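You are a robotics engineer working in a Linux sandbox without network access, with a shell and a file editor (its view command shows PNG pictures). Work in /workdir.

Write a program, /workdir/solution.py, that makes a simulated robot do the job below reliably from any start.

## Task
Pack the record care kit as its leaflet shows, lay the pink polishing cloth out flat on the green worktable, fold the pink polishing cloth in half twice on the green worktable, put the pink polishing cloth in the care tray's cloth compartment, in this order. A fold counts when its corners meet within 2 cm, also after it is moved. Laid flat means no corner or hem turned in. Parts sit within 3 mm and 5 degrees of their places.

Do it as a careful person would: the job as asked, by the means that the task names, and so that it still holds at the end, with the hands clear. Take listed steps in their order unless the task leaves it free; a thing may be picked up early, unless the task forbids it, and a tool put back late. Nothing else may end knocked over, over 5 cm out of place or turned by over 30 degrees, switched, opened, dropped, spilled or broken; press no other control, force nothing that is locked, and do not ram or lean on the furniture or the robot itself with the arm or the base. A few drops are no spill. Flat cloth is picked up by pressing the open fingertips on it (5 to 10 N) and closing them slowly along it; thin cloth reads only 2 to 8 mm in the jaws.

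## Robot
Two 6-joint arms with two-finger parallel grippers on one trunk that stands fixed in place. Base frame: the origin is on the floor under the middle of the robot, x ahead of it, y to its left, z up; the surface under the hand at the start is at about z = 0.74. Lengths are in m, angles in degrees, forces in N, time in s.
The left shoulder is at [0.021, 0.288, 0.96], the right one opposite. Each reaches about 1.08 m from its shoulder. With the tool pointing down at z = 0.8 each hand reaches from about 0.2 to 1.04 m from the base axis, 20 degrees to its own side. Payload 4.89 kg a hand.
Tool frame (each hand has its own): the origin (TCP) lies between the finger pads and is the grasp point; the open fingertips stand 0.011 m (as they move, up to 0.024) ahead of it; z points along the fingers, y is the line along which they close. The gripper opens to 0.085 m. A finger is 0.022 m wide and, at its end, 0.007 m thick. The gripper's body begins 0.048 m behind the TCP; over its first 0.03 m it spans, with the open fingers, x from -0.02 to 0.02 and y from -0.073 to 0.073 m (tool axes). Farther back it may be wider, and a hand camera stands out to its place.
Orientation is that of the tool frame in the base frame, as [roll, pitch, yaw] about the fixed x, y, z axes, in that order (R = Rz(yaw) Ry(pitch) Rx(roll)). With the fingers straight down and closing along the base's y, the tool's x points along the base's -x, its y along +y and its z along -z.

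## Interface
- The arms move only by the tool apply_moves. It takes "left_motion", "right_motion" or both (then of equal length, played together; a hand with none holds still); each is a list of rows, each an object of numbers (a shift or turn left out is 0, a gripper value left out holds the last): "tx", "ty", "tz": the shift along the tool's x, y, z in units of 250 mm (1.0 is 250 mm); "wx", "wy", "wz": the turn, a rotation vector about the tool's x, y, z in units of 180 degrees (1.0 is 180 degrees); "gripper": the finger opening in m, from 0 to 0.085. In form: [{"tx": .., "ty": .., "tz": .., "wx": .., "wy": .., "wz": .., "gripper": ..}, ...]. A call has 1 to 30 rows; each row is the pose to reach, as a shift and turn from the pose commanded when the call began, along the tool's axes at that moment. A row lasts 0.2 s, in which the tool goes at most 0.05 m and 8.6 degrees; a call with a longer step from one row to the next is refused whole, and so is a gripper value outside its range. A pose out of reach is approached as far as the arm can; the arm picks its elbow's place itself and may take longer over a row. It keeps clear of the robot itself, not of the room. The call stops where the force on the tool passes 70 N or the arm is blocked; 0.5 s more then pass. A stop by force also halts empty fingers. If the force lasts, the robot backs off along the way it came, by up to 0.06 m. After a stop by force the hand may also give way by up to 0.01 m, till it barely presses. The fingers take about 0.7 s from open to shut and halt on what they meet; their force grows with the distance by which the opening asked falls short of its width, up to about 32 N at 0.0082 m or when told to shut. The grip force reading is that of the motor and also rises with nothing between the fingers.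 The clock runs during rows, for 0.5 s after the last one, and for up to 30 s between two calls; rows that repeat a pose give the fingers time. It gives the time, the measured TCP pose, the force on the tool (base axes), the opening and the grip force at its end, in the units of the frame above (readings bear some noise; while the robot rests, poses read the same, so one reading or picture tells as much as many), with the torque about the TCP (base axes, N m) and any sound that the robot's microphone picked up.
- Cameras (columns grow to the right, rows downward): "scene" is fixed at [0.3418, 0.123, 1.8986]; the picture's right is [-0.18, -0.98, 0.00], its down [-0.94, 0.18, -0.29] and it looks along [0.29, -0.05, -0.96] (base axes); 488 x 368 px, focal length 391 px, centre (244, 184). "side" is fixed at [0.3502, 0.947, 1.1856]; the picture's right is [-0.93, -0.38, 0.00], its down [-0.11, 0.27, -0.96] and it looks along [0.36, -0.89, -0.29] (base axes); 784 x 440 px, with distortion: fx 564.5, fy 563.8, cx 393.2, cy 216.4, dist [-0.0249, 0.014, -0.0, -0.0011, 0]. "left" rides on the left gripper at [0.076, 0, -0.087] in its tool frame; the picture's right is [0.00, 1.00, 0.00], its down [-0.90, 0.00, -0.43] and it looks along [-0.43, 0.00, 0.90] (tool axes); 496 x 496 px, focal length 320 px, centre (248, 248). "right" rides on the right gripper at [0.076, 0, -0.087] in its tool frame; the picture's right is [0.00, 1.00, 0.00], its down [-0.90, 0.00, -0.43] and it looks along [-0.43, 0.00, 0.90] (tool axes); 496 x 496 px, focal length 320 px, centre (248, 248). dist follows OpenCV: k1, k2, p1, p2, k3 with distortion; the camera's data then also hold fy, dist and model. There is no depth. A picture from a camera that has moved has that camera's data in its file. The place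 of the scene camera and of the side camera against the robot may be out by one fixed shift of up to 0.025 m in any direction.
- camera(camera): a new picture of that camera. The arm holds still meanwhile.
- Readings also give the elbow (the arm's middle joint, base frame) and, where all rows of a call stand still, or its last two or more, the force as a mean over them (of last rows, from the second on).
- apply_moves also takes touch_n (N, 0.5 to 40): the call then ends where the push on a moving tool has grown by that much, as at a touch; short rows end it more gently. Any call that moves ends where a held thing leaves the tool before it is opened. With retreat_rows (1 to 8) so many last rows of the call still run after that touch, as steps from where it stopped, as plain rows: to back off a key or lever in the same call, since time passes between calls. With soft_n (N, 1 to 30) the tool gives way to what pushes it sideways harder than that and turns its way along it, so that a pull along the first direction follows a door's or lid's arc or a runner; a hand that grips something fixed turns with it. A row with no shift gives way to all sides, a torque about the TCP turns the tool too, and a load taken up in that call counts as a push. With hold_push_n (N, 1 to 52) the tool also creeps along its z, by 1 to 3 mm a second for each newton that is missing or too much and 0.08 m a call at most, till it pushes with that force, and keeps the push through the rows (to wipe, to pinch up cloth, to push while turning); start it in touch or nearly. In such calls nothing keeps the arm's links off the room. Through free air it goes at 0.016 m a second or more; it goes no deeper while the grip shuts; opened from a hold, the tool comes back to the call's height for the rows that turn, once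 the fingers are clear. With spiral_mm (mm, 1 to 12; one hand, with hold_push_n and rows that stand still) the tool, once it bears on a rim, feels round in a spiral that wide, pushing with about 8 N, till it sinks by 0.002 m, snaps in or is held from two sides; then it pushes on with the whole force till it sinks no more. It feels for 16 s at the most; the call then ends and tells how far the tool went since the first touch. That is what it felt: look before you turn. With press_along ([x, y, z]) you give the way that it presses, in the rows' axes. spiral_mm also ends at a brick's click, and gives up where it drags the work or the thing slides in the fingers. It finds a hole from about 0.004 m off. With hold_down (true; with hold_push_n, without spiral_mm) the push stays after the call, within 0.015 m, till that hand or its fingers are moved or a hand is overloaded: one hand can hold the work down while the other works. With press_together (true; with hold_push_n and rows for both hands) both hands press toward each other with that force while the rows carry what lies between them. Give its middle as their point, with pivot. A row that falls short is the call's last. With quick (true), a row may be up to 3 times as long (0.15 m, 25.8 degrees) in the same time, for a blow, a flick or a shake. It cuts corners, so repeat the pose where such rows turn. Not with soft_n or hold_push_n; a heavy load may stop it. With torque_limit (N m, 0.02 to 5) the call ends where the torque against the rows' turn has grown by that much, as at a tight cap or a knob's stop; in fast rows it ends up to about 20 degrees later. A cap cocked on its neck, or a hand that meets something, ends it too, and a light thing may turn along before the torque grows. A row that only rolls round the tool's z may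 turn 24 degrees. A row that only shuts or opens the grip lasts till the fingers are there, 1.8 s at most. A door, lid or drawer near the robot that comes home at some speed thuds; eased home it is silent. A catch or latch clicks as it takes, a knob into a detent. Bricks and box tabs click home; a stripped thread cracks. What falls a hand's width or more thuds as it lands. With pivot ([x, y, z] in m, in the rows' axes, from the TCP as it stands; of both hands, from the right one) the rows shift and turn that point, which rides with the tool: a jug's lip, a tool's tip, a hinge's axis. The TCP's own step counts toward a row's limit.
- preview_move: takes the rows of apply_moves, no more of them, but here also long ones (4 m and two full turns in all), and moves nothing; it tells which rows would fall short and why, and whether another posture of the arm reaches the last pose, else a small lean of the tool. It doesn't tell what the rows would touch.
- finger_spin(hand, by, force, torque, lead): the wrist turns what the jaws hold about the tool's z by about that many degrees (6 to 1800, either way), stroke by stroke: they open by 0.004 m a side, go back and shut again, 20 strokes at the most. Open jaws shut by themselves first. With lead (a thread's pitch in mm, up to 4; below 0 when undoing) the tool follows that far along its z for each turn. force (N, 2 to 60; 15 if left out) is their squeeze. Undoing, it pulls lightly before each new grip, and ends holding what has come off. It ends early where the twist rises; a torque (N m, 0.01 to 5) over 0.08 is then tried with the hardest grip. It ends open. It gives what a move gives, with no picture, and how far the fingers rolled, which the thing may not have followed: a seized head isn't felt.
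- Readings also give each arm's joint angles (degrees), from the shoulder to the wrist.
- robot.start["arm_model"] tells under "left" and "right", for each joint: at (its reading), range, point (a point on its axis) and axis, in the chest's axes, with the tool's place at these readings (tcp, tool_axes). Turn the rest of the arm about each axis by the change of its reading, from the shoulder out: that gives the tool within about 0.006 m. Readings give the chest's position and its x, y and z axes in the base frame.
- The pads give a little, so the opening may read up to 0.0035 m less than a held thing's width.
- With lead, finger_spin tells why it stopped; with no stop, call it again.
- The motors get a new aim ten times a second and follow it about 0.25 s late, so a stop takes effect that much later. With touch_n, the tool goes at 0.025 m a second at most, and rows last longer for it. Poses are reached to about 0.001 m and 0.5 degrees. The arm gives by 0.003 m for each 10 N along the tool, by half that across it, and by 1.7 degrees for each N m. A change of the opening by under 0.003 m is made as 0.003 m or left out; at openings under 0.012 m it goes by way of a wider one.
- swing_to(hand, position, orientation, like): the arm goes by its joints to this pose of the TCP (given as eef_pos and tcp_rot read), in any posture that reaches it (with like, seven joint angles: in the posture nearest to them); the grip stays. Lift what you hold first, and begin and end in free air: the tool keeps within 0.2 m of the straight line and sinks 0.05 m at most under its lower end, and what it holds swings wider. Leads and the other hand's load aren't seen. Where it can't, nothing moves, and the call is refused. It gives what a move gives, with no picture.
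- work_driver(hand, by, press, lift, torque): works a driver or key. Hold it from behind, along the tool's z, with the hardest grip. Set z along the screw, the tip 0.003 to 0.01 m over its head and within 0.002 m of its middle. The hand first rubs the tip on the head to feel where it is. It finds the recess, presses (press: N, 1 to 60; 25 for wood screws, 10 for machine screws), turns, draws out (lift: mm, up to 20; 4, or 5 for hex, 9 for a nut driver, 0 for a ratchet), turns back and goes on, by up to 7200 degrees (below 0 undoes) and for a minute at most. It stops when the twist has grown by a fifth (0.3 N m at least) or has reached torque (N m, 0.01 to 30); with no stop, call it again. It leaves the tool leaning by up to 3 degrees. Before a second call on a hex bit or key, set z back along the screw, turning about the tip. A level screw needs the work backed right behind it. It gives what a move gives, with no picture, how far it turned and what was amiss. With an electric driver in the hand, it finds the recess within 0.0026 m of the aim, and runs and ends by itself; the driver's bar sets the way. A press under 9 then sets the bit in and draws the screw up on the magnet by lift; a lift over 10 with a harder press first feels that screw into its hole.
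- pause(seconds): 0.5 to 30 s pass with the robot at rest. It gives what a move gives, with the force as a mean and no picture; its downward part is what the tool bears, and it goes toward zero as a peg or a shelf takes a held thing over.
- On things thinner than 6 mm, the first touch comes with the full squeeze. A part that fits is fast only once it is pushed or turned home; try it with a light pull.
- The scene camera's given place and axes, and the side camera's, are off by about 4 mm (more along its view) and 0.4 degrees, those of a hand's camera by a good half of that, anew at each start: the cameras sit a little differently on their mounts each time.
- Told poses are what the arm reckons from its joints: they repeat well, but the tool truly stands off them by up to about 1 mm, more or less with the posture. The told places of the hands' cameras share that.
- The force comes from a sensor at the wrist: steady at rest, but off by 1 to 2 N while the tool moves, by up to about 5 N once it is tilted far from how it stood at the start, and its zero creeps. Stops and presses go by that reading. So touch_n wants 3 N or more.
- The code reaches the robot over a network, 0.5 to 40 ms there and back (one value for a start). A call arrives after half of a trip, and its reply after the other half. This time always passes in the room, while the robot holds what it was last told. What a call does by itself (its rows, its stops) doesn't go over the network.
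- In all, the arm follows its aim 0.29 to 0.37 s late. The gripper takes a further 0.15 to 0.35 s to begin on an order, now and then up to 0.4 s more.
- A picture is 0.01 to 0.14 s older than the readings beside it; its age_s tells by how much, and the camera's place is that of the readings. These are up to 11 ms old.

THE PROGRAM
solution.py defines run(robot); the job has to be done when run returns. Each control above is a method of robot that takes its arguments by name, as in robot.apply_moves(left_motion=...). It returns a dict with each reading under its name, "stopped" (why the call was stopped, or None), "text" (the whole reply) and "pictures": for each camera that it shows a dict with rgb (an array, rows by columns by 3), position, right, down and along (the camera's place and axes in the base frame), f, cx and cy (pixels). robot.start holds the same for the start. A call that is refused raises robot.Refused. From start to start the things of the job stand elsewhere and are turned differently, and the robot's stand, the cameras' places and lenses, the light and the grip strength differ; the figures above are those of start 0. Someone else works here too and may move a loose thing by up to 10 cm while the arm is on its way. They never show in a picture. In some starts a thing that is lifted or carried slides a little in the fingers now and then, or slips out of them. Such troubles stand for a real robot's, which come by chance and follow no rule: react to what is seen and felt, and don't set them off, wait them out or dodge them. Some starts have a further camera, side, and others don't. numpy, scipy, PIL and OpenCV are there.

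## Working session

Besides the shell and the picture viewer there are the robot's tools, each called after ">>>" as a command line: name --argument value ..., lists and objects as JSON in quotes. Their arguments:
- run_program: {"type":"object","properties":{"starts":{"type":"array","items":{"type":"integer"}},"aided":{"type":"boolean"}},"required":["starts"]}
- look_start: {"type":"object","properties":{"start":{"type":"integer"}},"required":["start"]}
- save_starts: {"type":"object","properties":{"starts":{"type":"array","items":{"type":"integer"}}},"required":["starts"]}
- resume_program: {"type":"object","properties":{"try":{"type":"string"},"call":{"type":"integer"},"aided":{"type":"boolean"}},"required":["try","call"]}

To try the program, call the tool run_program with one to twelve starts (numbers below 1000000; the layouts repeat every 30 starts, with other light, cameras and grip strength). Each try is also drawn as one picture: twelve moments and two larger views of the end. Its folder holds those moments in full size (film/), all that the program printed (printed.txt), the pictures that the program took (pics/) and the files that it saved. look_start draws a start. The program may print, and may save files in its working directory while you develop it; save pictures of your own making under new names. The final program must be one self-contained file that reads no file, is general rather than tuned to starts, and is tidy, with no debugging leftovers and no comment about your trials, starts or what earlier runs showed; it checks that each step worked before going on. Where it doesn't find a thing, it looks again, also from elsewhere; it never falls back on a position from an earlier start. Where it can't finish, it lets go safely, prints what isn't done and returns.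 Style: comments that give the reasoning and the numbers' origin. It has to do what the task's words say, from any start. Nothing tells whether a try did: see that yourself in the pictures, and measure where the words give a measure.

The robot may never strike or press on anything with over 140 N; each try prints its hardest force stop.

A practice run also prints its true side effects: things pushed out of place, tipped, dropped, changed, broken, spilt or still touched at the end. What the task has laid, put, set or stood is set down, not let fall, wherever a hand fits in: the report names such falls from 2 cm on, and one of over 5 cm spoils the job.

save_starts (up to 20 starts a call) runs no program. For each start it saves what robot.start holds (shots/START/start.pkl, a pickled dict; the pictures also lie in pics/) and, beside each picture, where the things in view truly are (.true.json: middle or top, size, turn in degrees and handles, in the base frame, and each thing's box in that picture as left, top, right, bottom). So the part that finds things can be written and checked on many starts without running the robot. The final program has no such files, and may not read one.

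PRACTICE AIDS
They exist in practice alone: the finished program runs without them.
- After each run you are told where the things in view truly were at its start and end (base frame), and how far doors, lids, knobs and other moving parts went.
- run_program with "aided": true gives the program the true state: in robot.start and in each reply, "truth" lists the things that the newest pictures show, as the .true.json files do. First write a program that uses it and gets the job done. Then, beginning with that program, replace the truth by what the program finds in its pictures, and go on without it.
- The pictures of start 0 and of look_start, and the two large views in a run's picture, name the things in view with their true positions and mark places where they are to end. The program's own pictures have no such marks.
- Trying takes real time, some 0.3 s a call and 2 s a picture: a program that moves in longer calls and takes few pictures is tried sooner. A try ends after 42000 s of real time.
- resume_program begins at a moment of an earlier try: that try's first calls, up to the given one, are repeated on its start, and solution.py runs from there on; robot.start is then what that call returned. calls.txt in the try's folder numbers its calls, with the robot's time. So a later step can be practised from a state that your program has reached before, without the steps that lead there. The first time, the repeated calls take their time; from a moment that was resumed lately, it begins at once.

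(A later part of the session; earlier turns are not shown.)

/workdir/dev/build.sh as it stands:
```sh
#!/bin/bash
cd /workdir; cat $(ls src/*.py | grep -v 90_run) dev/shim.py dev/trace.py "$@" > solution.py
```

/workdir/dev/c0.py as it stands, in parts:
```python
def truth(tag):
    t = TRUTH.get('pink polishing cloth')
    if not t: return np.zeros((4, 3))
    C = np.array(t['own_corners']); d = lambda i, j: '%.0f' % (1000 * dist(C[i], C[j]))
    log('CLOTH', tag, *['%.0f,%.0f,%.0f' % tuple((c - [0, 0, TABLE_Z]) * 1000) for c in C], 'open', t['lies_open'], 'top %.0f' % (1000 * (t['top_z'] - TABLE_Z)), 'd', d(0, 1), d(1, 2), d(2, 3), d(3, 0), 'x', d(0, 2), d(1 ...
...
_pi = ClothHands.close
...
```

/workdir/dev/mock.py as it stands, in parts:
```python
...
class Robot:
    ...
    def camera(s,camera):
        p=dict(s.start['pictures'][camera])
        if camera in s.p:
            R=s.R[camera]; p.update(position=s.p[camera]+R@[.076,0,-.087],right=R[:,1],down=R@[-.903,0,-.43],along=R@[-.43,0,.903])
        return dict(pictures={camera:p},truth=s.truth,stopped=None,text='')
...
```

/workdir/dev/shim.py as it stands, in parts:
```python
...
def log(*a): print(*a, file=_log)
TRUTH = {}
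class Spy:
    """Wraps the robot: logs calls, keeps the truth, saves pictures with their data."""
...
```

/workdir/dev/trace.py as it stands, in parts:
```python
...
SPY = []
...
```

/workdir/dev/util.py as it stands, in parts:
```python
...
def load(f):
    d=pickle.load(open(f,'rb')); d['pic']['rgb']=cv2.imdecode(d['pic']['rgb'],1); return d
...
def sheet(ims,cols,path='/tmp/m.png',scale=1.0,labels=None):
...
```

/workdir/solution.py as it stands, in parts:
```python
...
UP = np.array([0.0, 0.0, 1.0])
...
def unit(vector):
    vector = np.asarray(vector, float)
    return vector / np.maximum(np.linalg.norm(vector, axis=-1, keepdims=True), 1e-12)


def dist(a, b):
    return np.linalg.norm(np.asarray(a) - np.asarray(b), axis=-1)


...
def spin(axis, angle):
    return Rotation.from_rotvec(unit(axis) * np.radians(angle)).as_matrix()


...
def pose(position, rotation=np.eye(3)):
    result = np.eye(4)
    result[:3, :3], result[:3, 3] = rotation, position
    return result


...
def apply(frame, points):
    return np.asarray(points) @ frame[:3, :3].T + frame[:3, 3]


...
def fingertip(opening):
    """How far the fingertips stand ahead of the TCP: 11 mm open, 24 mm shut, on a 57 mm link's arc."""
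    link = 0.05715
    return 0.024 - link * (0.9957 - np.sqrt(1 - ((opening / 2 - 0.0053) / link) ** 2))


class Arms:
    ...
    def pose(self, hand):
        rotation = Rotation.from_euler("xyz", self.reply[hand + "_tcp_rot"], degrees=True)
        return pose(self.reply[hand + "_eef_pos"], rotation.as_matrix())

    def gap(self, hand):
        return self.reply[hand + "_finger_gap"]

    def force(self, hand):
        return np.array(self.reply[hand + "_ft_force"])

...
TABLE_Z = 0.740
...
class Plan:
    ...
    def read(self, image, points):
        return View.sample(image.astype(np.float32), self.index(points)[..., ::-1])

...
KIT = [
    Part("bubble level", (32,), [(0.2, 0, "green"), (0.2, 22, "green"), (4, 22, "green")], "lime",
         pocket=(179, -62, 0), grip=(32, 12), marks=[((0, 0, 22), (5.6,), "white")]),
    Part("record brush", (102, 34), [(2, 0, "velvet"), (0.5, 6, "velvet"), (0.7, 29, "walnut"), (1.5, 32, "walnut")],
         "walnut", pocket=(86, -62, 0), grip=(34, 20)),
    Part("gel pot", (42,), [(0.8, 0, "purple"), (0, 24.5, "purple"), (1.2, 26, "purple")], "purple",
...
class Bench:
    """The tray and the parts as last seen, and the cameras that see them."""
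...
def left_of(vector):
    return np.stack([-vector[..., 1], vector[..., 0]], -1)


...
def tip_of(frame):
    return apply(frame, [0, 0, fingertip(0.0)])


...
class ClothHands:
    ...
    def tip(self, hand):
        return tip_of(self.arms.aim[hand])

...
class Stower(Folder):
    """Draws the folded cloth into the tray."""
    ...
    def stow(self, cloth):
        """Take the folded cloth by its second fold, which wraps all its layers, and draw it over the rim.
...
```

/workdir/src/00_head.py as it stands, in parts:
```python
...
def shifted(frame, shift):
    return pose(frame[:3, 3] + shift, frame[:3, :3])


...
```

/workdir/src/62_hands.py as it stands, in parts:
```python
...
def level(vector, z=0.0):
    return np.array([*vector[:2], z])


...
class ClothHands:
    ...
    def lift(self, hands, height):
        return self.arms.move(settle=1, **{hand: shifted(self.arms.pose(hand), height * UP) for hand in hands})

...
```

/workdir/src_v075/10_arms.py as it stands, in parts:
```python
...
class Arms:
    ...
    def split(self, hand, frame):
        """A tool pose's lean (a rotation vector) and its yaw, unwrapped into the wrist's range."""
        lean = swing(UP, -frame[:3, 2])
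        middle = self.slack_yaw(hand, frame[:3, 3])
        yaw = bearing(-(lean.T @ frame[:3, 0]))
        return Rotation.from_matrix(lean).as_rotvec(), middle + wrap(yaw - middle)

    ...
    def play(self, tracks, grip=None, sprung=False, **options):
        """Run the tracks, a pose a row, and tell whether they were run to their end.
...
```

```bash
cd /workdir/runs; ls -l --time-style=full-iso 074*/ 063*/ 064*/ 065*/ | cut -c30-120 | head -60; head -5 074*/calls.txt; wc -l 074*/calls.txt; head -8 074*/log.txt | cut -c1-200; tail -3 074*/log.txt | cut -c1-200;  sed -n 258,282p 076_start1029/calls.txt; cat ../dev/r0.py; cat ../dev/mkr.py
```

```text
992 1970-01-01 00:00:00.000000000 +0000 calls.txt
096 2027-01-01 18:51:30.128361633 +0000 film
095 1970-01-01 00:00:00.000000000 +0000 film.png
851 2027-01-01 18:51:21.831936573 +0000 log.txt
096 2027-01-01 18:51:21.793102095 +0000 pics
  0 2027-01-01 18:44:22.013942396 +0000 printed.txt
853 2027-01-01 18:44:21.718575755 +0000 solution.py
653 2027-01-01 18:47:25.794115686 +0000 v001.pkl
898 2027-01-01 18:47:39.271586766 +0000 v002.pkl
584 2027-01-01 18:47:54.738895219 +0000 v003.pkl
481 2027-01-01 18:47:55.116586609 +0000 v004.pkl
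523 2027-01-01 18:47:55.470508042 +0000 v005.pkl
730 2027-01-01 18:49:04.403558677 +0000 v006.pkl
571 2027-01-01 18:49:04.971259363 +0000 v007.pkl
321 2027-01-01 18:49:18.553050607 +0000 v008.pkl
271 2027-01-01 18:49:19.100372899 +0000 v009.pkl
533 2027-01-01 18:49:19.574905528 +0000 v010.pkl
127 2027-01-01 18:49:35.904288718 +0000 v011.pkl
524 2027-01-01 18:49:36.430097804 +0000 v012.pkl
105 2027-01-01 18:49:36.940674869 +0000 v013.pkl
883 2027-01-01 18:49:50.845801795 +0000 v014.pkl
152 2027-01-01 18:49:51.265630135 +0000 v015.pkl
860 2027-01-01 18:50:20.293799748 +0000 v016.pkl
935 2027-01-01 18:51:11.280303036 +0000 v017.pkl
460 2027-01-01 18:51:20.997208246 +0000 v018.pkl
821 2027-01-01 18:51:21.436361267 +0000 v019.pkl
709 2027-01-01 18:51:21.831936573 +0000 v020.pkl



487 1970-01-01 00:00:00.000000000 +0000 calls.txt
096 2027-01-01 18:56:58.928375502 +0000 film
777 1970-01-01 00:00:00.000000000 +0000 film.png
124 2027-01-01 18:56:51.861315858 +0000 log.txt
096 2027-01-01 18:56:51.842392825 +0000 pics
  0 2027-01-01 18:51:56.384075787 +0000 printed.txt
853 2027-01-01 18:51:56.089169076 +0000 solution.py
684 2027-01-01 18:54:56.452481842 +0000 v001.pkl
977 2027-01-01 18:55:09.968860189 +0000 v002.pkl
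015 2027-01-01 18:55:21.744868522 +0000 v003.pkl
841 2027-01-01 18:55:22.112980075 +0000 v004.pkl
038 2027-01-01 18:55:22.396371430 +0000 v005.pkl
728 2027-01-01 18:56:04.796373218 +0000 v006.pkl
470 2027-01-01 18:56:05.340909114 +0000 v007.pkl
835 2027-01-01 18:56:20.394687102 +0000 v008.pkl
638 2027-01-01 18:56:20.996480792 +0000 v009.pkl
870 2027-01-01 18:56:21.474592884 +0000 v010.pkl
123 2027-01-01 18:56:38.158410217 +0000 v011.pkl
302 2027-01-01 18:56:38.817114909 +0000 v012.pkl
276 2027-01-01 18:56:39.368685163 +0000 v013.pkl
706 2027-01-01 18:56:51.184986055 +0000 v014.pkl
755 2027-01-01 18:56:51.552620738 +0000 v015.pkl
552 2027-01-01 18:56:51.861315858 +0000 v016.pkl



639 1970-01-01 00:00:00.000000000 +0000 calls.txt
096 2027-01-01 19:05:21.612396704 +0000 film
1 2.3 s apply_moves
2 3.3 s apply_moves
3 3.3 s camera
4 4.8 s apply_moves
5 4.8 s camera
231 074_start976/calls.txt
 [1] pic v001 scene 
CLOTH start 581,323,5 829,310,1 804,70,1 612,101,8 open 0.89 top 15 d 248 241 195 224 x 337 301
 [2] apply 2 {'quick': True} real 1/1 t 258.1  ('r', [0.6878, 0.1602, 1.039], [-179.6, -12.3, 64.8], [-0.6, 0.9, 0.9], 0.0848)
 [3] pic v002 right 
CLOTH see 581,323,5 829,310,1 804,70,1 612,101,8 open 0.89 top 15 d 248 241 195 224 x 337 301
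  OUT sides [247. 221. 241. 243.] span [257. 260.] area 0.905  True 581,322:0.82*0 828,308:0.66*1 821,67:0.65- 580,106:0.18- 623,65:0.18-
R tuck [0.5755 0.0667] [0.7063 0.7079] 0.029953662051600327
 [4] apply 8 {'quick': True} real 2/4 t 260.4  ('r', [0.4513, -0.2994, 1.0201], [180.0, 0.3, -179.7], [-0.5, -0.3, -0.1], 0.0848)
DONE
 [66] pic v017 scene 
CLOTH end 601,332,1 847,362,1 807,122,1 752,258,6 open 0.54 top 37 d 248 243 147 168 x 294 141
258 394.9 s apply_moves
259 396.3 s apply_moves
260 397.4 s apply_moves
261 399.6 s apply_moves
262 401.9 s apply_moves
263 401.9 s camera
264 404.1 s apply_moves
265 404.2 s camera
266 406.5 s apply_moves
267 408.0 s apply_moves
268 409.5 s apply_moves
269 413.3 s apply_moves
270 415.1 s apply_moves
271 421.5 s apply_moves
272 424.2 s apply_moves
273 426.8 s apply_moves
274 427.8 s apply_moves
275 429.1 s apply_moves
276 430.2 s apply_moves
277 432.3 s apply_moves
278 432.3 s camera
279 433.7 s apply_moves
280 433.7 s camera
281 435.1 s apply_moves
282 435.1 s camera

RSTATE = 'gASVYAIAAAAAAAB9lCiMBGxlZnSUjBZudW1weS5fY29yZS5tdWx0aWFycmF5lIwMX3JlY29uc3RydWN0lJOUjAVudW1weZSMB25kYXJyYXmUk5RLAIWUQwFilIeUUpQoSwFLBEsEhpRoBYwFZHR5cGWUk5SMAmY4lImIh5RSlChLA4wBPJROTk5K/////0r/////SwB0lGKJQ4AAAAAAAADwPwAAAAAAAAAAAAAAAAAAAAAAAAAAAAAAAAAAAAAAAAAAAAAAAAAA8D8AAAAAAAAAAAAAAAAAAAAAAAAAAAAAAAAAAAAAAAAAAAAAAAAAAPA/AAAAAAAAAAAAAAAAAAAAAAAAAAAAAAAAAAAAAAAAAAAAAAAAAADwP5R0lGKMBXJpZ2h0lGgEaAdLAIWUaAmHlFKUKEsBSwRLBIaUaBGJQ4AsFcxS7//vP1X+b6RIsms/QlCvD5BTYT8PmizN3GZmv7djYXURwmu/IGPqoeb/7z+ltgSIxzRtPz6DY9QFj2O/zRo4Ezs6Yb9Gxyblv0NtvxXwKPvt/+8/C6V/cz14eT8AAAAAAAAAAAAAAAAAAAAAAAAAAAAAAAAAAAAAAADwP5R0lGJ1aARoB0sAhZRoCYeUUpQoSwFLBEsEhpRoEYlDgIZAFku8+Sq/hEih9P//7z8AAAAAAAAAACROCMrKQ+c/hEih9P//779+QBZLvPkqvwAAAAAAAAAAM32Gwjveyb8AAAAAAAAAAAAAAAAAAAAAAAAAAAAA8D8AAAAAAAAAAAAAAAAAAAAAAAAAAAAAAAAAAAAAAAAAAAAAAAAAAPA/lHSUYoaULg==';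 RSPOT = [0.62, 0.195]; RTOP = [0.77, -0.18]
def resumed(body):
    def run(robot):
        import base64
        try:
            r = Spy(robot); SPY.append(r); r.camera('scene')
            bench = Bench(r); bench.mount, bench.tray = _pickle.loads(base64.b64decode(RSTATE)); bench.packed = list(KIT)
            f = Stower(bench); f.spot = np.array(RSPOT); tx, ty = RTOP; f.untouched = False
            P = f.plan.points; f.bare = (P[..., 0] > tx - 0.32) & (P[..., 0] < tx + 0.27) & (P[..., 1] > ty + 0.19) & (P[..., 1] < ty + 0.69); f.far_x = tx + 0.24
            f.place = truth('start')[:, :2].mean(0)
            body(r, f); log('DONE')
        except GiveUp as e: log('GIVEUP', e)
        except Exception:
            import traceback; log('CRASH', traceback.format_exc())
        SPY[0].camera('scene'); truth('end')
    return run
"""mkr.py RUN : state for a resumed try"""
import sys,re,base64
r='/workdir/runs/'+sys.argv[1]; l=[l for l in open(r+'/log.txt') if l.startswith('SPOT')][0]; v=[float(x) for x in re.findall(r'-?\d+\.?\d*',l)]
open('/workdir/dev/r0.py','w').write('''
RSTATE = %r; RSPOT = %r; RTOP = %r
def resumed(body):
    def run(robot):
        import base64
        try:
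            r = Spy(robot); SPY.append(r); r.camera('scene')
            bench = Bench(r); bench.mount, bench.tray = _pickle.loads(base64.b64decode(RSTATE)); bench.packed = list(KIT)
            f = Stower(bench); f.spot = np.array(RSPOT); tx, ty = RTOP; f.untouched = False
            P = f.plan.points; f.bare = (P[..., 0] > tx - 0.32) & (P[..., 0] < tx + 0.27) & (P[..., 1] > ty + 0.19) & (P[..., 1] < ty + 0.69); f.far_x = tx + 0.24
            f.place = truth('start')[:, :2].mean(0)
            body(r, f); log('DONE')
        except GiveUp as e: log('GIVEUP', e)
        except Exception:
            import traceback; log('CRASH', traceback.format_exc())
        SPY[0].camera('scene'); truth('end')
    return run
''' % (base64.b64encode(open(r+'/mount.pkl','rb').read()).decode(), v[:2], v[3:5]))
```

```bash
cd /workdir; sed -n 245,255p runs/076_start1021/calls.txt; sed -n 271,281p runs/076_start1028/calls.txt; sed -n 1,60p src/50_bench.py; sed -n 1,95p src/42_tray.py | grep -n "CLOTH_BAY\|TRAY_TOP\|POCKET_FLOOR" ; cat dev/trace.py | tail -12
```

```text
245 346.6 s apply_moves
246 346.6 s camera
247 348.8 s apply_moves
248 348.8 s camera
249 351.2 s apply_moves
250 352.7 s apply_moves
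251 354.1 s apply_moves
252 357.7 s apply_moves
253 358.8 s apply_moves
254 365.4 s apply_moves
255 368.1 s apply_moves
271 447.4 s apply_moves
272 447.4 s camera
273 449.6 s apply_moves
274 449.6 s camera
275 451.8 s apply_moves
276 453.3 s apply_moves
277 454.8 s apply_moves
278 458.3 s apply_moves
279 459.4 s apply_moves
280 465.6 s apply_moves
281 468.3 s apply_moves
# ------------------------------------------------------------------------------------------------
# What is known of the bench
# ------------------------------------------------------------------------------------------------

SAFE_Z = 0.89                       # the TCP's height at which shut fingers pass over the tall bottle
PARKED = {"left": tool([0.40, 0.60, 1.05]), "right": tool([0.42, -0.45, 1.05])}
TRAY_MET = 0.35                     # a true fit meets about 0.7 of the tray's borders, a false one under 0.2


def overlook(point, height, yaw=0.0, lean=12.0):
    """A tool pose whose camera is that high over the table and has the point clear of the fingers."""
    frame = tool(np.zeros(3), yaw, lean * toward(yaw))
    eye = np.array([*(np.asarray(point)[:2] - 0.03 * height * toward(yaw)), TABLE_Z + height])
    return shifted(frame, eye - apply(frame, CAMERA_IN_TOOL[:3, 3]))


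@functools.lru_cache(maxsize=None)
def hand_points(opening):
    """Points over the gripper, its camera and the wrist, for clearance checks; the first 60 are on a fingertip."""
    weights = np.array([np.prod(np.where(list(itertools.product((0, 1), repeat=3)), mix, 1 - np.array(mix)), 1)
                        for mix in itertools.product((0, 0.33, 0.67, 1), (0, 0.25, 0.5, 0.75, 1), (0, 0.5, 1))])
    camera = [(x, y, z) for z in (-0.072, -0.125) for x in (0.04, 0.10) for y in (-0.028, 0.028)]
    wrist = [(x, y, z) for z in (-0.16, -0.30) for x in (-0.06, 0.06) for y in (-0.06, 0.06)]
    return np.vstack([weights @ block for block in [*hand_blocks(opening), np.array(camera), np.array(wrist)]])


class Bench:
    """The tray and the parts as last seen, and the cameras that see them."""

    def __init__(self, robot):
        self.robot = robot
        self.arms = Arms(robot)
        self.mount = {hand: np.eye(4) for hand in HANDS}
        self.gains = {}
        self.tray = None
        self.loose = {}             # part -> frame
        self.packed = []
        self.wide_views = []

    def look(self, hand):
        picture = self.robot.camera(camera=hand)["pictures"][hand]
        if hand not in self.gains:      # each camera's first view is a wide one
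            view = View(picture, opening=self.arms.gap(hand))
            self.gains[hand] = white_balance(view.smooth[view.clear > 0])
        return View(picture, self.mount[hand], self.arms.gap(hand), self.gains[hand])

    def view_from(self, hand, frame):
        """Go there over the top of everything, and take a picture."""
        here = self.arms.aim[hand]
        way = [at_height(here, SAFE_Z)] if here[2, 3] < SAFE_Z - 0.005 else []
        self.arms.travel(**{hand: way + [frame]})
        return self.look(hand)

    def places(self):
        return {**self.loose, **{part: self.tray @ part.pocket for part in self.packed}}

    def clearance(self, points, but=None):
        """The least distance of these points from the parts and the tray."""
        local = apply(inverse(self.tray), points)
        foam, cloth = (outside(size, local - [x, 0, 0]) for x, size in (FOAM_BAY, CLOTH_BAY))
7:CLOTH_BAY = (-0.122, np.array([0.166, 0.178]))
14:    for x, size in (FOAM_BAY, CLOTH_BAY):
16:        points.append(np.insert(ring + [x, 0], 2, TRAY_TOP, axis=1))
79:    for x, size in (FOAM_BAY, CLOTH_BAY):
            return g
        if owner is None: globals()[name] = wrap_(globals()[name])
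        else: setattr(owner, name, wrap_(getattr(owner, name)))
TN = dict(zip([p.name for p in KIT], ['green bubble level', 'walnut record brush', 'purple stylus gel pot', 'black stylus scale', 'silver record weight', 'red stylus box', 'yellow stylus brush', 'orange cleaner bottle', 'blue cleaner bottle', 'brass spindle adapter']))
def report_parts():
    t = TRUTH.get('record care tray')
    if not t: return
    T = pose([*t['centre'][:2], 0], spin(UP, t['yaw'])); bad = []
    for p in KIT:
        q = TRUTH.get(TN[p.name])
        if q and (dist(p.middle(T @ p.pocket), q['centre']) > 0.003 or q['tilt'] > 4): bad.append((p.name, q['centre'], q['tilt']))
    log('RESULT parts not seated:', bad)
```

```bash
cd /workdir; ls runs/076_start1021/pics | head -8; cat > dev/w0.py <<'E'

import types
def stowing(body):
    def run(robot):
        try:
            r = Spy(robot); SPY.append(r); r.camera('scene')
            bench = Bench(r); t = TRUTH['record care tray']; bench.tray = pose([*t['centre'][:2], 0], spin(UP, t['yaw'])); bench.packed = list(KIT)
            f = Stower(bench); f.bare = np.ones(f.plan.shape, bool); f.far_x = 2; f.spot = np.array([.58, .2])
            out = unit(f.arms.aim['right'][:2, 1]); out = out * np.sign(-out[0])
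            S = truth('start').copy(); log('R pose', f.arms.aim['right'][:3, 3], 'out', out, f.arms.force('right'), 'corners z', (1000 * (S[:, 2] - TABLE_Z)).round(1), 'in', (1000 * (S[:, :2] - f.tip('right')[:2]) @ -out).round(), 'lat', (1000 * (S[:, :2] - f.tip('right')[:2]) @ left_of(-out)).round())
            def check(tag, *cams):
                for c in cams or ['scene']: r.camera(c)
                if cams: r.camera('scene')
                C = truth(tag); log('R', tag, 'moved in', (1000 * (C - S)[:, :2] @ -out).round(), 'lat', (1000 * (C - S)[:, :2] @ left_of(-out)).round(), 'err %.0f' % (1000 * max(dist(a, b) for a in C for b in C)),
                    'gap %.1f tipz %.1f' % (1000 * f.arms.gap('right'), 1000 * (tip_of(f.arms.pose('right'))[2] - TABLE_Z)), f.arms.force('right'), 'top %.0f' % (1000 * (TRUTH['pink polishing cloth']['top_z'] - TABLE_Z)))
            f.check = check
            edge = apply(f.arms.aim['right'], [0, 0, fingertip(0.04)])[:2] + 0.006 * out
            cloth = types.SimpleNamespace(axis=lambda near: out, edge=lambda o: edge, middle=edge - 0.067 * out)
            body(r, f, out, cloth); log('DONE')
        except GiveUp as e: log('GIVEUP', e)
        except Exception:
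            import traceback; log('CRASH', traceback.format_exc())
    return run
def carry_on(f, cloth):
    f.take = lambda **k: True
    old = f.arms.robot.apply_moves
    class R:
        def apply_moves(s, **k):
            rep = old(**k); f.arms.reply = rep; f.check('drag', 'right'); return rep
    f.arms.robot = R(); f.stow(cloth)
E
cat > dev/w1.py <<'E'
def body(r, f, out, cloth):
    r.camera('right')
    _pi(f, ['right'], drift=-out); f.check('closed', 'right', 'side')
    carry_on(f, cloth)
run = stowing(body)
E
dev/build.sh dev/c0.py dev/w0.py dev/w1.py; python -c "
import ast;ast.parse(open('solution.py').read())"; cat dev/mock2.py | head -60
```

```text
000_left.json
000_left.png
000_right.json
000_right.png
000_scene.json
000_scene.png
000_side.json
000_side.png
"""Dry run of the cloth code on drawn pictures: python dev/mock2.py [start]"""
import sys,os,runpy,numpy as np,cv2
sys.path.insert(0,'/workdir/dev'); from mock import *
n=int(sys.argv[1]) if len(sys.argv)>1 else 0; r=Robot(n); T={t['name']:t for t in r.truth}; os.makedirs('/tmp/mock',exist_ok=True); os.chdir('/tmp/mock')
G=runpy.run_path('/workdir/solution.py'); G=G['run'].__globals__
tx,ty=T['green worktable']['top'][:2]; C=np.array(T['pink polishing cloth']['own_corners'])[:,:2]
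d=G['unit'](C[2]-C[3]); l=G['left_of'](d); a=C[3]; b=C[2]
shape=[np.array([a,a+.07*d-.0*l-.05*l, (a+b)/2-.04*l, b-.05*d-.05*l, b, b-.05*d+.05*l,(a+b)/2+.16*l,a+.05*d+.07*l])]
def cam(s,camera):
    p=dict(s.start['pictures'].get(camera,s.start['pictures']['scene']))
    if camera in s.p:
        R=s.R[camera]; p.update(position=s.p[camera]+R@[.076,0,-.087],right=R[:,1],down=R@[-.903,0,-.43],along=R@[-.43,0,.903])
        V=G['View'](p); im=np.zeros((496,496,3),'u1')+90
        P=V.on_plane(np.dstack(np.meshgrid(np.arange(496),np.arange(496))),.74)
        im[(P[...,0]>tx-.32)&(P[...,0]<tx+.27)&(abs(P[...,1]-ty)<.70)]=(117,136,114); im[(P[...,0]>tx-.29)&(P[...,0]<tx+.06)&(abs(P[...,1]-ty)<.2)]=(168,148,123)
        cv2.fillPoly(im,[V.project(np.insert(shape[0],2,.759 if shape[0][:,1].mean()<ty+.2 else .742,axis=1)).clip(-3000,3000).round().astype('i4')],(135,60,80)); p['rgb']=im
    return dict(pictures={camera:p},truth=s.truth,stopped=None,text='')
Robot.camera=cam
def ts(self): self.packed=list(G["KIT"]); self.tray=G['pose']([*T['record care tray']['centre'][:2],0],G['spin'](G['UP'],T['record care tray']['yaw']))
G['Bench'].take_stock=ts; G['Bench'].track_tray=lambda s,*a: True
sq=np.array([[-1,-1],[1,-1],[1,1],[-1,1.]])
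def after(cls,name,f):
    g=getattr(cls,name)
    def h(self,*a,**k): x=g(self,*a,**k); shape[0]=f(self,*a); return x
    setattr(cls,name,h)
def pulled(s,c,*a):
    a=s.landing; d=G['unit'](C[2]-a); l=G['left_of'](d); b=a+.25*d
    return np.array([a,a+.05*d-.05*l,b-.05*d-.05*l,b,b-.05*d+.05*l,(a+b)/2+.16*l,a+.05*d+.05*l])
F=G['Stower']; R=lambda a:G['spin'](G['UP'],a)[:2,:2].T; W=[0]
def wiped(s,*a): W[0]+=1; return s.spot+sq*([.118,.122] if W[0]<4 else .128)
after(F,'pull',pulled); after(F,'smooth',wiped); after(F,'spread',wiped); after(F,'fold_once',lambda s,*a:s.place+(sq*[.128,.064])@R(15)); after(F,'stow',lambda s,*a:s.place+sq*.064); after(F,'fold_twice',lambda s,*a:s.place+sq*.064@R(15))
HE=[0]
def he(view,near,out):
    HE[0]+=1; l=G['left_of'](out); h=.128 if HE[0]%2 else .11; return np.array([near-h*l,near+h*l])-(0 if HE[0]%2 else .012)*out
G['hem_ends']=he
ST=[]; MS=[]; HD=[1]; pl=G['Arms'].play
def play(self,tracks,*a,**k):
    for h,t in tracks.items():
        m=max(self.stretch(h,f) for f in t); ST.append(round(m,3))
        if m>.99: G['log']('OVERSTRETCH',h,m)
    if G['SPY'][0].tag.startswith('fold_twice'):
        from scipy.spatial import cKDTree
        n=len(next(iter(tracks.values()))); gr=(a[0] if a else k.get('grip')) or {}
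        for i in range(n):
            P=[G['apply'](tracks[h][i] if h in tracks else self.aim[h],G['hand_points'](round(max(self.gap(h),gr[h] if isinstance(gr.get(h),float) else 0),3))) for h in ('left','right')]
            HD.append(cKDTree(P[0]).query(P[1])[0].min()); MS.extend(round(self.stretch(h,t[i]),2) for h,t in tracks.items())
        G['log']('HD',round(min(HD[-n:]),3))
    return pl(self,tracks,*a,**k)
G['Arms'].play=play
os.environ['NOPACK']='1'; G['run'](r); print(n,'sim time',round(r.t),'max stretch',max(ST))
print('min stretch',min(MS),'least hand distance',round(min(HD),3))
```

>>> resume_program --try "076_start1021" --call 251 --aided true

```text
start 1021: the program ran to its end; ended at 373 s after 23 calls; force stops 0; side effects: none; picture: runs/077_start1021/film.png
truly, at the start (base frame, m): record care tray middle [0.677, -0.2, 0.761], turned -90.0 degrees; blue cleaner bottle middle [0.556, 0.121, 0.788], turned 67.0 degrees; orange cleaner bottle middle [0.53, -0.385, 0.776], turned -93.0 degrees; yellow stylus brush middle [0.53, -0.082, 0.774], turned -90.0 degrees; silver record weight middle [0.446, -0.027, 0.768], turned 152.0 degrees; black stylus scale middle [0.465, -0.365, 0.76], turned -84.0 degrees; walnut record brush middle [0.461, -0.23, 0.765], turned -104.0 degrees; green bubble level middle [0.478, -0.118, 0.76], turned -64.0 degrees; brass spindle adapter middle [0.53, -0.31, 0.765], turned -88.0 degrees; red stylus box middle [0.53, -0.148, 0.762], turned -85.0 degrees; purple stylus gel pot middle [0.533, -0.232, 0.762], turned -95.0 degrees; pink polishing cloth middle [0.75, 0.341, 0.758], its own corners [[0.761, 0.466, 0.76], [0.75, 0.364, 0.741], [0.83, 0.269, 0.741], [0.659, 0.336, 0.741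]], 32% lying open; green worktable top [0.72, -0.18, 0.74], turned -90.0 degrees; care tray's cloth compartment top [0.677, -0.079, 0.755], turned -90.0 degrees; beige work board middle [0.605, -0.2, 0.744], turned -90.0 degrees
truly, at the end (base frame, m): record care tray middle [0.677, -0.2, 0.761], turned -90.0 degrees; blue cleaner bottle middle [0.735, -0.254, 0.802], turned 85.0 degrees; orange cleaner bottle middle [0.735, -0.317, 0.782], turned -107.0 degrees; yellow stylus brush middle [0.734, -0.375, 0.78], turned -136.0 degrees; silver record weight middle [0.675, -0.264, 0.774], turned 153.0 degrees; black stylus scale middle [0.677, -0.36, 0.766], turned -90.0 degrees; walnut record brush middle [0.615, -0.287, 0.771], turned 90.0 degrees; green bubble level middle [0.614, -0.379, 0.766], turned -154.0 degrees; brass spindle adapter middle [0.735, -0.195, 0.771], turned 4.0 degrees; red stylus box middle [0.675, -0.193, 0.768], turned 180.0 degrees; purple stylus gel pot middle [0.617, -0.194, 0.768], turned 12.0 degrees; pink polishing cloth middle [0.667, -0.074, 0.759], its own corners [[0.589, -0.051, 0.775], [0.612, -0.009, 0.76], [0.612, -0.006, 0.756], [0.61, -0.014, 0.756]], 29% lying open; green worktable top [0.72, -0.18, 0.74], turned -90.0 degrees; care tray's cloth compartment top [0.677, -0.079, 0.755], turned -90.0 degrees; beige work board middle [0.605, -0.2, 0.744], turned -90.0 degrees
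```

```bash
cd /workdir; grep -v "^CLOTH" runs/077_start1021/log.txt | cut -c1-230
```

```text
 [1] pic v001 scene 
R pose [0.4936 0.1733 0.7678] out [-0.9759 -0.2181] [ 0.4 -0.3  0.1] corners z [8. 4. 2. 1.] in [124. 128. 131. 118.] lat [64. 55. 57. 61.]
 [2] pic v002 right 
 [3] apply 13 {'hold_push_n': 7.0} real 22/24 t 357.8  ('r', [0.5101, 0.1784, 0.771], [174.6, -0.1, 102.5], [-1.4, -0.9, 7.8], 0.0036)
 [4] apply 2  real 8/32 t 358.9  ('r', [0.5105, 0.1771, 0.7775], [174.8, 0.0, 102.5], [0.6, -0.4, -0.3], 0.0031)
 [5] pic v003 right 
 [6] pic v004 side 
 [7] pic v005 scene 
R closed moved in [-39.  -1.  -1.  -1.] lat [31.  8.  8.  7.] err 54 gap 3.1 tipz 13.6 [ 0.6 -0.4 -0.3] top 48
> stow 
 [8] apply 30  real 49/85 t 365.6  ('r', [0.6771, 0.0212, 0.8237], [-179.7, -0.2, 179.8], [0.4, 0.3, -0.1], 0.0031)
 [9] pic v006 right stow:
 [10] pic v007 scene stow:
R drag moved in [-68. -36. -41. -34.] lat [-196. -149. -149. -165.] err 53 gap 3.1 tipz 59.7 [ 0.4  0.3 -0.1] top 87
 [11] apply 10  real 23/110 t 368.3  ('r', [0.6773, -0.1207, 0.7867], [179.8, 0.1, -179.9], [0.5, 1.4, 6.1], 0.0031)
 [12] pic v008 right stow:
 [13] pic v009 scene stow:
R drag moved in [-83. -55. -57. -48.] lat [-303. -258. -258. -268.] err 54 gap 3.1 tipz 22.7 [0.5 1.4 6.1] top 52
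 [14] apply 5  real 21/133 t 370.9  ('r', [0.6767, -0.1331, 0.7838], [179.7, 0.1, -179.8], [0.6, 1.8, 0.0], 0.03)
 [15] pic v010 right stow:
 [16] pic v011 scene stow:
R drag moved in [-82. -55. -57. -48.] lat [-303. -258. -258. -269.] err 54 gap 30.0 tipz 19.8 [0.6 1.8 0. ] top 41
 [17] pic v012 scene stow:
 [18] apply 1  real 5/141 t 371.9  ('r', [0.6767, -0.1331, 0.7838], [179.7, 0.1, -179.8], [0.6, 1.8, 0.2], 0.03)
 [19] pic v013 right stow:
 [20] pic v014 scene stow:
R drag moved in [-82. -55. -57. -48.] lat [-303. -258. -258. -269.] err 54 gap 30.0 tipz 19.8 [0.6 1.8 0.2] top 41
 [21] apply 2  real 6/149 t 373.0  ('r', [0.6768, -0.1335, 0.8335], [179.7, 0.1, -179.8], [0.6, -0.4, -0.5], 0.03)
 [22] pic v015 right stow:
 [23] pic v016 scene stow:
R drag moved in [-82. -55. -57. -48.] lat [-303. -258. -258. -269.] err 54 gap 30.0 tipz 69.5 [ 0.6 -0.4 -0.5] top 40
< stow  -> None
DONE
```

```bash
cd /workdir/dev; cat > wv.py <<'E'
"""wv.py RUN n n n ... : hand pictures (lower part, contrast raised) or side crops round the TCP"""
import sys, pickle; from lib import *
ims, lab = [], []
for a in sys.argv[2:]:
    run, ns = a.split(':')
    for n in ns.split(','):
        d = pickle.load(open(glob.glob(f'/workdir/runs/{run}_*')[0] + '/v%03d.pkl' % int(n), 'rb')); p = dict(d['pic']); im = cv2.imdecode(p['rgb'], 1)
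        if d['camera'] in ('side', 'scene'):
            v = np.array(d['last']['right_eef_pos']) + [0.03, 0, -0.01] - p['position']; z = v @ p['along']; f = p['f']
            x, y = p['cx'] + f * (v @ p['right']) / z, p['cy'] + f * (v @ p['down']) / z; h = int(0.11 * f / z)
            im = cv2.resize(im[max(int(y) - h, 0):int(y) + h, max(int(x) - h, 0):int(x) + h], (496, 496), interpolation=cv2.INTER_CUBIC)
        ims.append((255 * np.clip((im / 255. - .08) * 1.5, 0, 1)).astype('u1')); lab.append(f'{run} {n}')
sheet(ims, int(sys.argv[1]), labels=lab)
E
python wv.py 3 077:2,3,4
```

```text
(no output)
```

View /tmp/m.png

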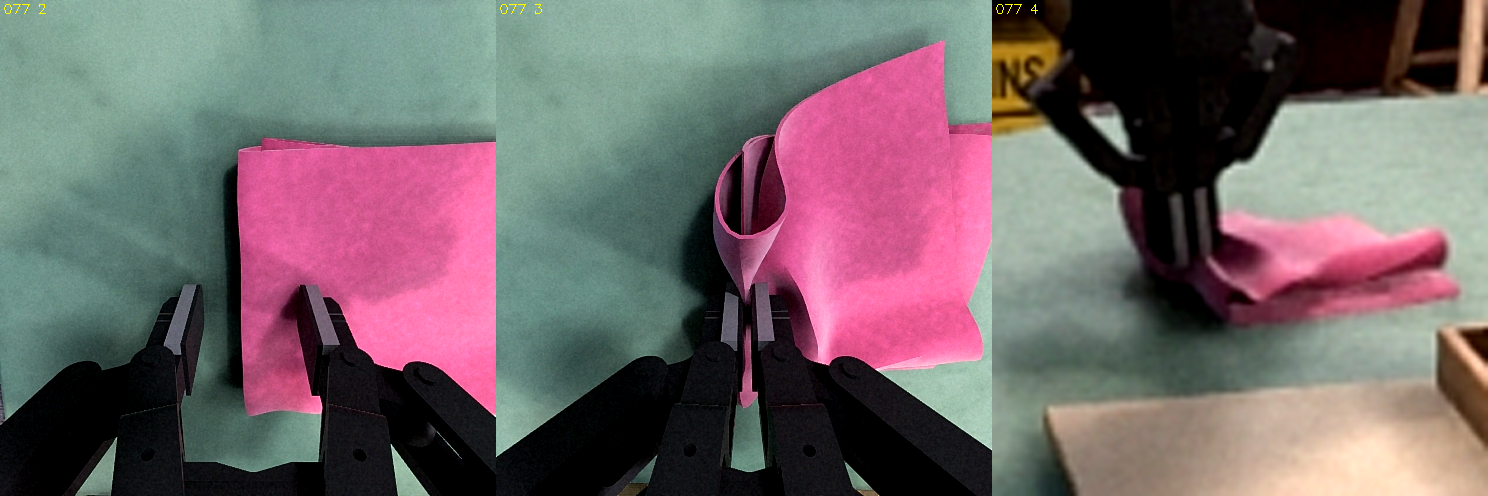

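```bash
cd /workdir; cat >> dev/w0.py <<'E'
def rows(f, out, gaps, shifts, zs=None, **opt):
    """gaps (mm or None) and inward shifts (mm) per row"""
    a = f.arms.aim['right']; zs = zs or [0] * len(gaps)
    f.arms.play({'right': [shifted(a, level(-out * s / 1000, z / 1000)) for s, z in zip(shifts, zs)]}, {'right': [None if g is None else g / 1000 for g in gaps]}, **opt)
E
cat > dev/w1.py <<'E'
def body(r, f, out, cloth):
    N = None
    rows(f, out, [N, N, N], [0, 0, 0], hold_push_n=7.0); f.check('pressed', 'right')
    rows(f, out, [34.3, 28.6, N], [0, 2.85, 5.7], hold_push_n=7.0); f.check('28', 'right')
    rows(f, out, [22.9, 17.1, N], [0, 2.85, 5.7], hold_push_n=7.0); f.check('17', 'right')
    rows(f, out, [0, N, N, N], [0, 2.85, 5.6, 5.6], hold_push_n=7.0); f.check('0', 'right')
    f.lift(['right'], 0.010); f.check('lifted', 'right', 'side')
run = stowing(body)
E
dev/build.sh dev/c0.py dev/w0.py dev/w1.py
```

```text
(no output)
```

>>> resume_program --try "076_start1021" --call 251 --aided true

```text
start 1021: the program ran to its end; ended at 363 s after 17 calls; force stops 0; side effects: care cloth is still touched; picture: runs/078_start1021/film.png
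truly, at the start (base frame, m): record care tray middle [0.677, -0.2, 0.761], turned -90.0 degrees; blue cleaner bottle middle [0.556, 0.121, 0.788], turned 67.0 degrees; orange cleaner bottle middle [0.53, -0.385, 0.776], turned -93.0 degrees; yellow stylus brush middle [0.53, -0.082, 0.774], turned -90.0 degrees; silver record weight middle [0.446, -0.027, 0.768], turned 152.0 degrees; black stylus scale middle [0.465, -0.365, 0.76], turned -84.0 degrees; walnut record brush middle [0.461, -0.23, 0.765], turned -104.0 degrees; green bubble level middle [0.478, -0.118, 0.76], turned -64.0 degrees; brass spindle adapter middle [0.53, -0.31, 0.765], turned -88.0 degrees; red stylus box middle [0.53, -0.148, 0.762], turned -85.0 degrees; purple stylus gel pot middle [0.533, -0.232, 0.762], turned -95.0 degrees; pink polishing cloth middle [0.75, 0.341, 0.758], its own corners [[0.761, 0.466, 0.76], [0.75, 0.364, 0.741], [0.83, 0.269, 0.741], [0.659, 0.336, 0.741]], 32% lying open; green worktable top [0.72, -0.18, 0.74], turned -90.0 degrees; care tray's cloth compartment top [0.677, -0.079, 0.755], turned -90.0 degrees; beige work board middle [0.605, -0.2, 0.744], turned -90.0 degrees
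truly, at the end (base frame, m): record care tray middle [0.677, -0.2, 0.761], turned -90.0 degrees; blue cleaner bottle middle [0.735, -0.254, 0.802], turned 85.0 degrees; orange cleaner bottle middle [0.735, -0.317, 0.782], turned -107.0 degrees; yellow stylus brush middle [0.734, -0.375, 0.78], turned -136.0 degrees; silver record weight middle [0.675, -0.264, 0.774], turned 153.0 degrees; black stylus scale middle [0.677, -0.36, 0.766], turned -90.0 degrees; walnut record brush middle [0.615, -0.287, 0.771], turned 90.0 degrees; green bubble level middle [0.614, -0.379, 0.766], turned -154.0 degrees; brass spindle adapter middle [0.735, -0.195, 0.771], turned 4.0 degrees; red stylus box middle [0.675, -0.193, 0.768], turned 180.0 degrees; purple stylus gel pot middle [0.617, -0.194, 0.768], turned 12.0 degrees; pink polishing cloth middle [0.556, 0.196, 0.747], its own corners [[0.562, 0.283, 0.743], [0.607, 0.262, 0.746], [0.609, 0.265, 0.741], [0.596, 0.265, 0.741]], 26% lying open; green worktable top [0.72, -0.18, 0.74], turned -90.0 degrees; care tray's cloth compartment top [0.677, -0.079, 0.755], turned -90.0 degrees; beige work board middle [0.605, -0.2, 0.744], turned -90.0 degrees
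```

```bash
cd /workdir; grep  "^R\|apply\|CRASH\|Error" runs/078_start1021/log.txt | cut -c1-200; cd dev; python wv.py 3 078:2,4,6,8,10,11
```

```text
R pose [0.4936 0.1733 0.7678] out [-0.9759 -0.2181] [ 0.4 -0.3  0.1] corners z [8. 4. 2. 1.] in [124. 128. 131. 118.] lat [64. 55. 57. 61.]
 [2] apply 3 {'hold_push_n': 7.0} real 6/7 t 355.4  ('r', [0.494, 0.1735, 0.7645], [175.2, 0.1, 102.7], [-1.9, -4.3, 8.9], 0.0403)
R pressed moved in [0. 0. 0. 0.] lat [0. 0. 0. 0.] err 13 gap 40.3 tipz 0.6 [-1.9 -4.3  8.9] top 23
 [5] apply 3 {'hold_push_n': 7.0} real 10/18 t 357.1  ('r', [0.499, 0.1753, 0.7653], [174.9, -0.1, 102.2], [-1.8, -1.7, 6.7], 0.0293)
R 28 moved in [-3. -3. -3. -3.] lat [1. 1. 1. 1.] err 13 gap 29.3 tipz 1.4 [-1.8 -1.7  6.7] top 23
 [8] apply 3 {'hold_push_n': 7.0} real 15/35 t 359.3 stopped in row 3 (right hand): the held thing left the tool; the commanded pose is now the measured one ('r', [0.5045, 0.1767, 0.7666], [174.6, -0.
R 17 moved in [-36.  -0.  -1.  -1.] lat [28.  7.  6.  6.] err 51 gap 16.3 tipz 2.7 [ 0.1 -0.4  2. ] top 36
 [11] apply 4 {'hold_push_n': 7.0} real 15/52 t 361.6  ('r', [0.5104, 0.1787, 0.7673], [174.6, -0.2, 102.1], [-1.3, -0.4, 5.8], 0.0036)
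R 0 moved in [-34.  -0.  -0.  -1.] lat [29.  7.  7.  6.] err 50 gap 3.6 tipz 3.4 [-1.3 -0.4  5.8] top 42
 [14] apply 2  real 6/60 t 362.7  ('r', [0.5105, 0.1778, 0.7738], [174.7, -0.1, 102.1], [1.1, -0.1, -0.4], 0.0036)
R lifted moved in [-36.  -0.  -0.  -1.] lat [28.  7.  7.  6.] err 50 gap 3.6 tipz 9.9 [ 1.1 -0.1 -0.4] top 50
```

View /tmp/m.png

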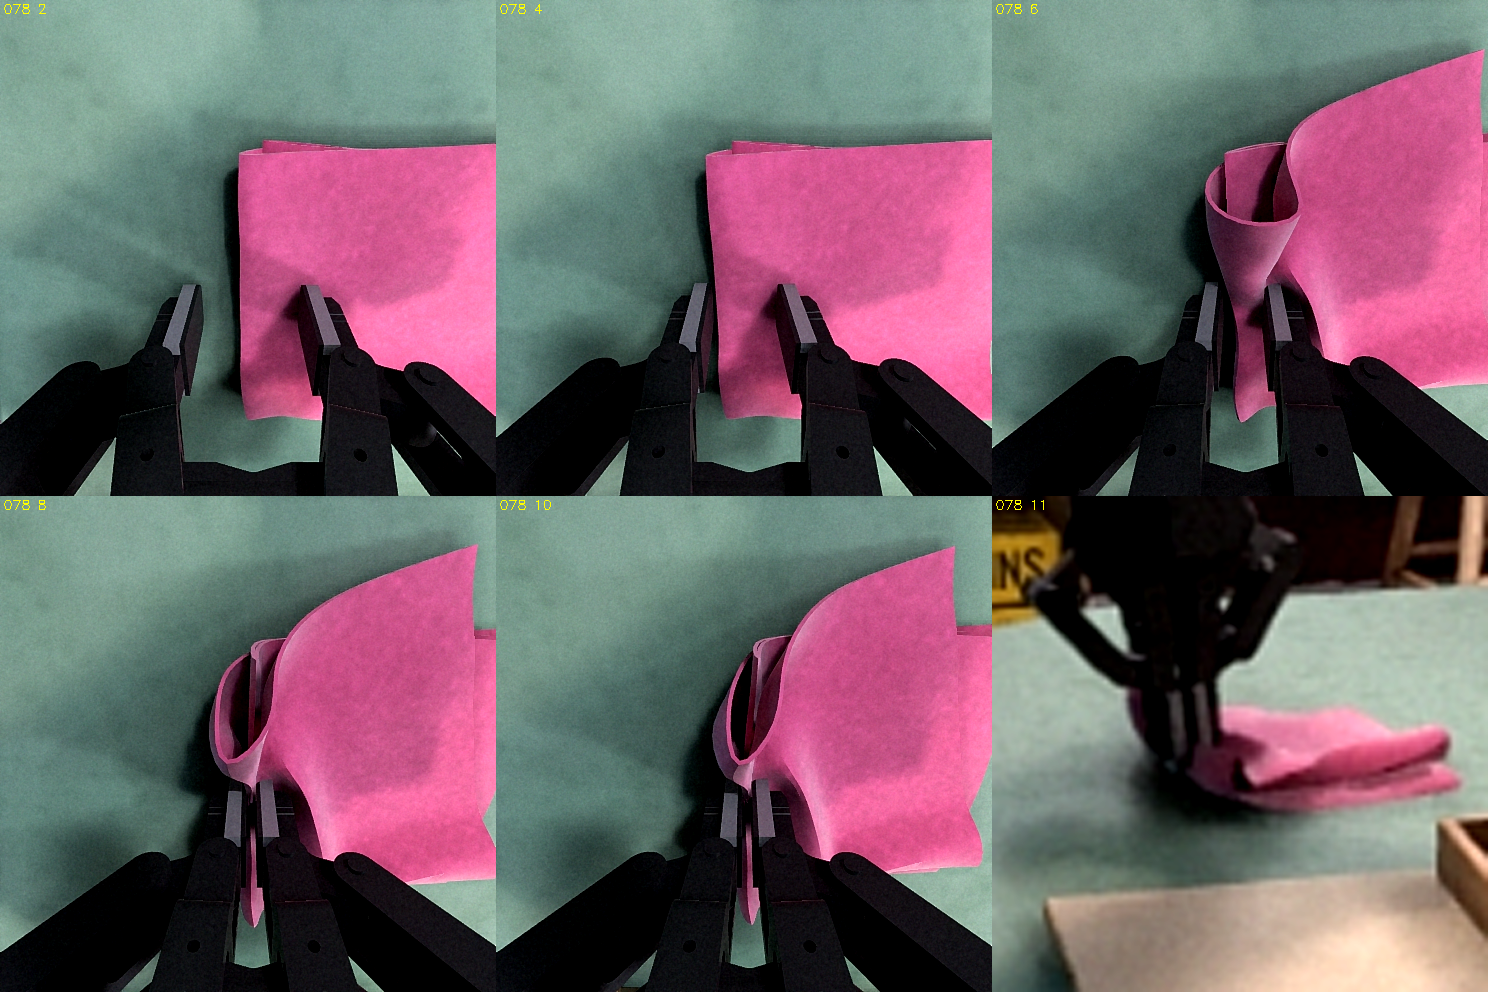

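```bash
cd /workdir; cat > dev/w1.py <<'E'
def body(r, f, out, cloth):
    _pi(f, ['right'], firmly=True, drift=-out); f.check('closed', 'right')
run = stowing(body)
E
dev/build.sh dev/c0.py dev/w0.py dev/w1.py; cat > dev/W.sh <<'E'
#!/bin/bash
r=$(ls -d /workdir/runs/* | tail -1); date; echo $r; grep "^R\|apply\|CRASH\|Error\|File" $r/log.txt | cut -c1-${1:-230}
E
chmod +x dev/W.sh
```

```text
(no output)
```

>>> resume_program --try "076_start1021" --call 251 --aided true

```text
start 1021: the program ran to its end; ended at 363 s after 8 calls; force stops 0; side effects: care cloth is still touched; picture: runs/079_start1021/film.png
truly, at the start (base frame, m): record care tray middle [0.677, -0.2, 0.761], turned -90.0 degrees; blue cleaner bottle middle [0.556, 0.121, 0.788], turned 67.0 degrees; orange cleaner bottle middle [0.53, -0.385, 0.776], turned -93.0 degrees; yellow stylus brush middle [0.53, -0.082, 0.774], turned -90.0 degrees; silver record weight middle [0.446, -0.027, 0.768], turned 152.0 degrees; black stylus scale middle [0.465, -0.365, 0.76], turned -84.0 degrees; walnut record brush middle [0.461, -0.23, 0.765], turned -104.0 degrees; green bubble level middle [0.478, -0.118, 0.76], turned -64.0 degrees; brass spindle adapter middle [0.53, -0.31, 0.765], turned -88.0 degrees; red stylus box middle [0.53, -0.148, 0.762], turned -85.0 degrees; purple stylus gel pot middle [0.533, -0.232, 0.762], turned -95.0 degrees; pink polishing cloth middle [0.75, 0.341, 0.758], its own corners [[0.761, 0.466, 0.76], [0.75, 0.364, 0.741], [0.83, 0.269, 0.741], [0.659, 0.336, 0.741]], 32% lying open; green worktable top [0.72, -0.18, 0.74], turned -90.0 degrees; care tray's cloth compartment top [0.677, -0.079, 0.755], turned -90.0 degrees; beige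 work board middle [0.605, -0.2, 0.744], turned -90.0 degrees
truly, at the end (base frame, m): record care tray middle [0.677, -0.2, 0.761], turned -90.0 degrees; blue cleaner bottle middle [0.735, -0.254, 0.802], turned 85.0 degrees; orange cleaner bottle middle [0.735, -0.317, 0.782], turned -107.0 degrees; yellow stylus brush middle [0.734, -0.375, 0.78], turned -136.0 degrees; silver record weight middle [0.675, -0.264, 0.774], turned 153.0 degrees; black stylus scale middle [0.677, -0.36, 0.766], turned -90.0 degrees; walnut record brush middle [0.615, -0.287, 0.771], turned 90.0 degrees; green bubble level middle [0.614, -0.379, 0.766], turned -154.0 degrees; brass spindle adapter middle [0.735, -0.195, 0.771], turned 4.0 degrees; red stylus box middle [0.675, -0.193, 0.768], turned 180.0 degrees; purple stylus gel pot middle [0.617, -0.194, 0.768], turned 12.0 degrees; pink polishing cloth middle [0.56, 0.195, 0.747], its own corners [[0.595, 0.267, 0.749], [0.615, 0.257, 0.745], [0.617, 0.26, 0.741], [0.604, 0.262, 0.741]], 25% lying open; green worktable top [0.72, -0.18, 0.74], turned -90.0 degrees; care tray's cloth compartment top [0.677, -0.079, 0.755], turned -90.0 degrees; beige work board middle [0.605, -0.2, 0.744], turned -90.0 degrees
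```

```bash
cd /workdir; dev/W.sh; cd dev; python wv.py 3 079:2
```

```text
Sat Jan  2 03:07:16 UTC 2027
/workdir/runs/079_start1021
R pose [0.4936 0.1733 0.7678] out [-0.9759 -0.2181] [ 0.4 -0.3  0.1] corners z [8. 4. 2. 1.] in [124. 128. 131. 118.] lat [64. 55. 57. 61.]
 [2] apply 3  real 6/6 t 355.4  ('r', [0.4937, 0.1734, 0.7646], [175.1, 0.0, 102.6], [-0.5, -2.5, 7.1], 0.0403)
 [3] apply 3  real 5/12 t 356.6  ('r', [0.494, 0.1734, 0.7645], [175.3, 0.0, 102.6], [-1.3, -4.0, 14.9], 0.0403)
 [4] apply 3  real 5/17 t 357.9  ('r', [0.4941, 0.1735, 0.7644], [175.4, 0.0, 102.6], [-1.8, -4.5, 17.5], 0.0408)
 [5] apply 13  real 23/40 t 361.5  ('r', [0.5098, 0.179, 0.7676], [174.5, -0.3, 102.7], [-4.5, -2.4, 19.2], 0.0072)
 [6] apply 2  real 8/49 t 362.5  ('r', [0.5096, 0.179, 0.7774], [174.4, -0.3, 102.7], [0.9, -0.5, 0.0], 0.0036)
R closed moved in [-7.  6.  6.  7.] lat [6. 1. 1. 2.] err 24 gap 3.6 tipz 13.5 [ 0.9 -0.5  0. ] top 35
```

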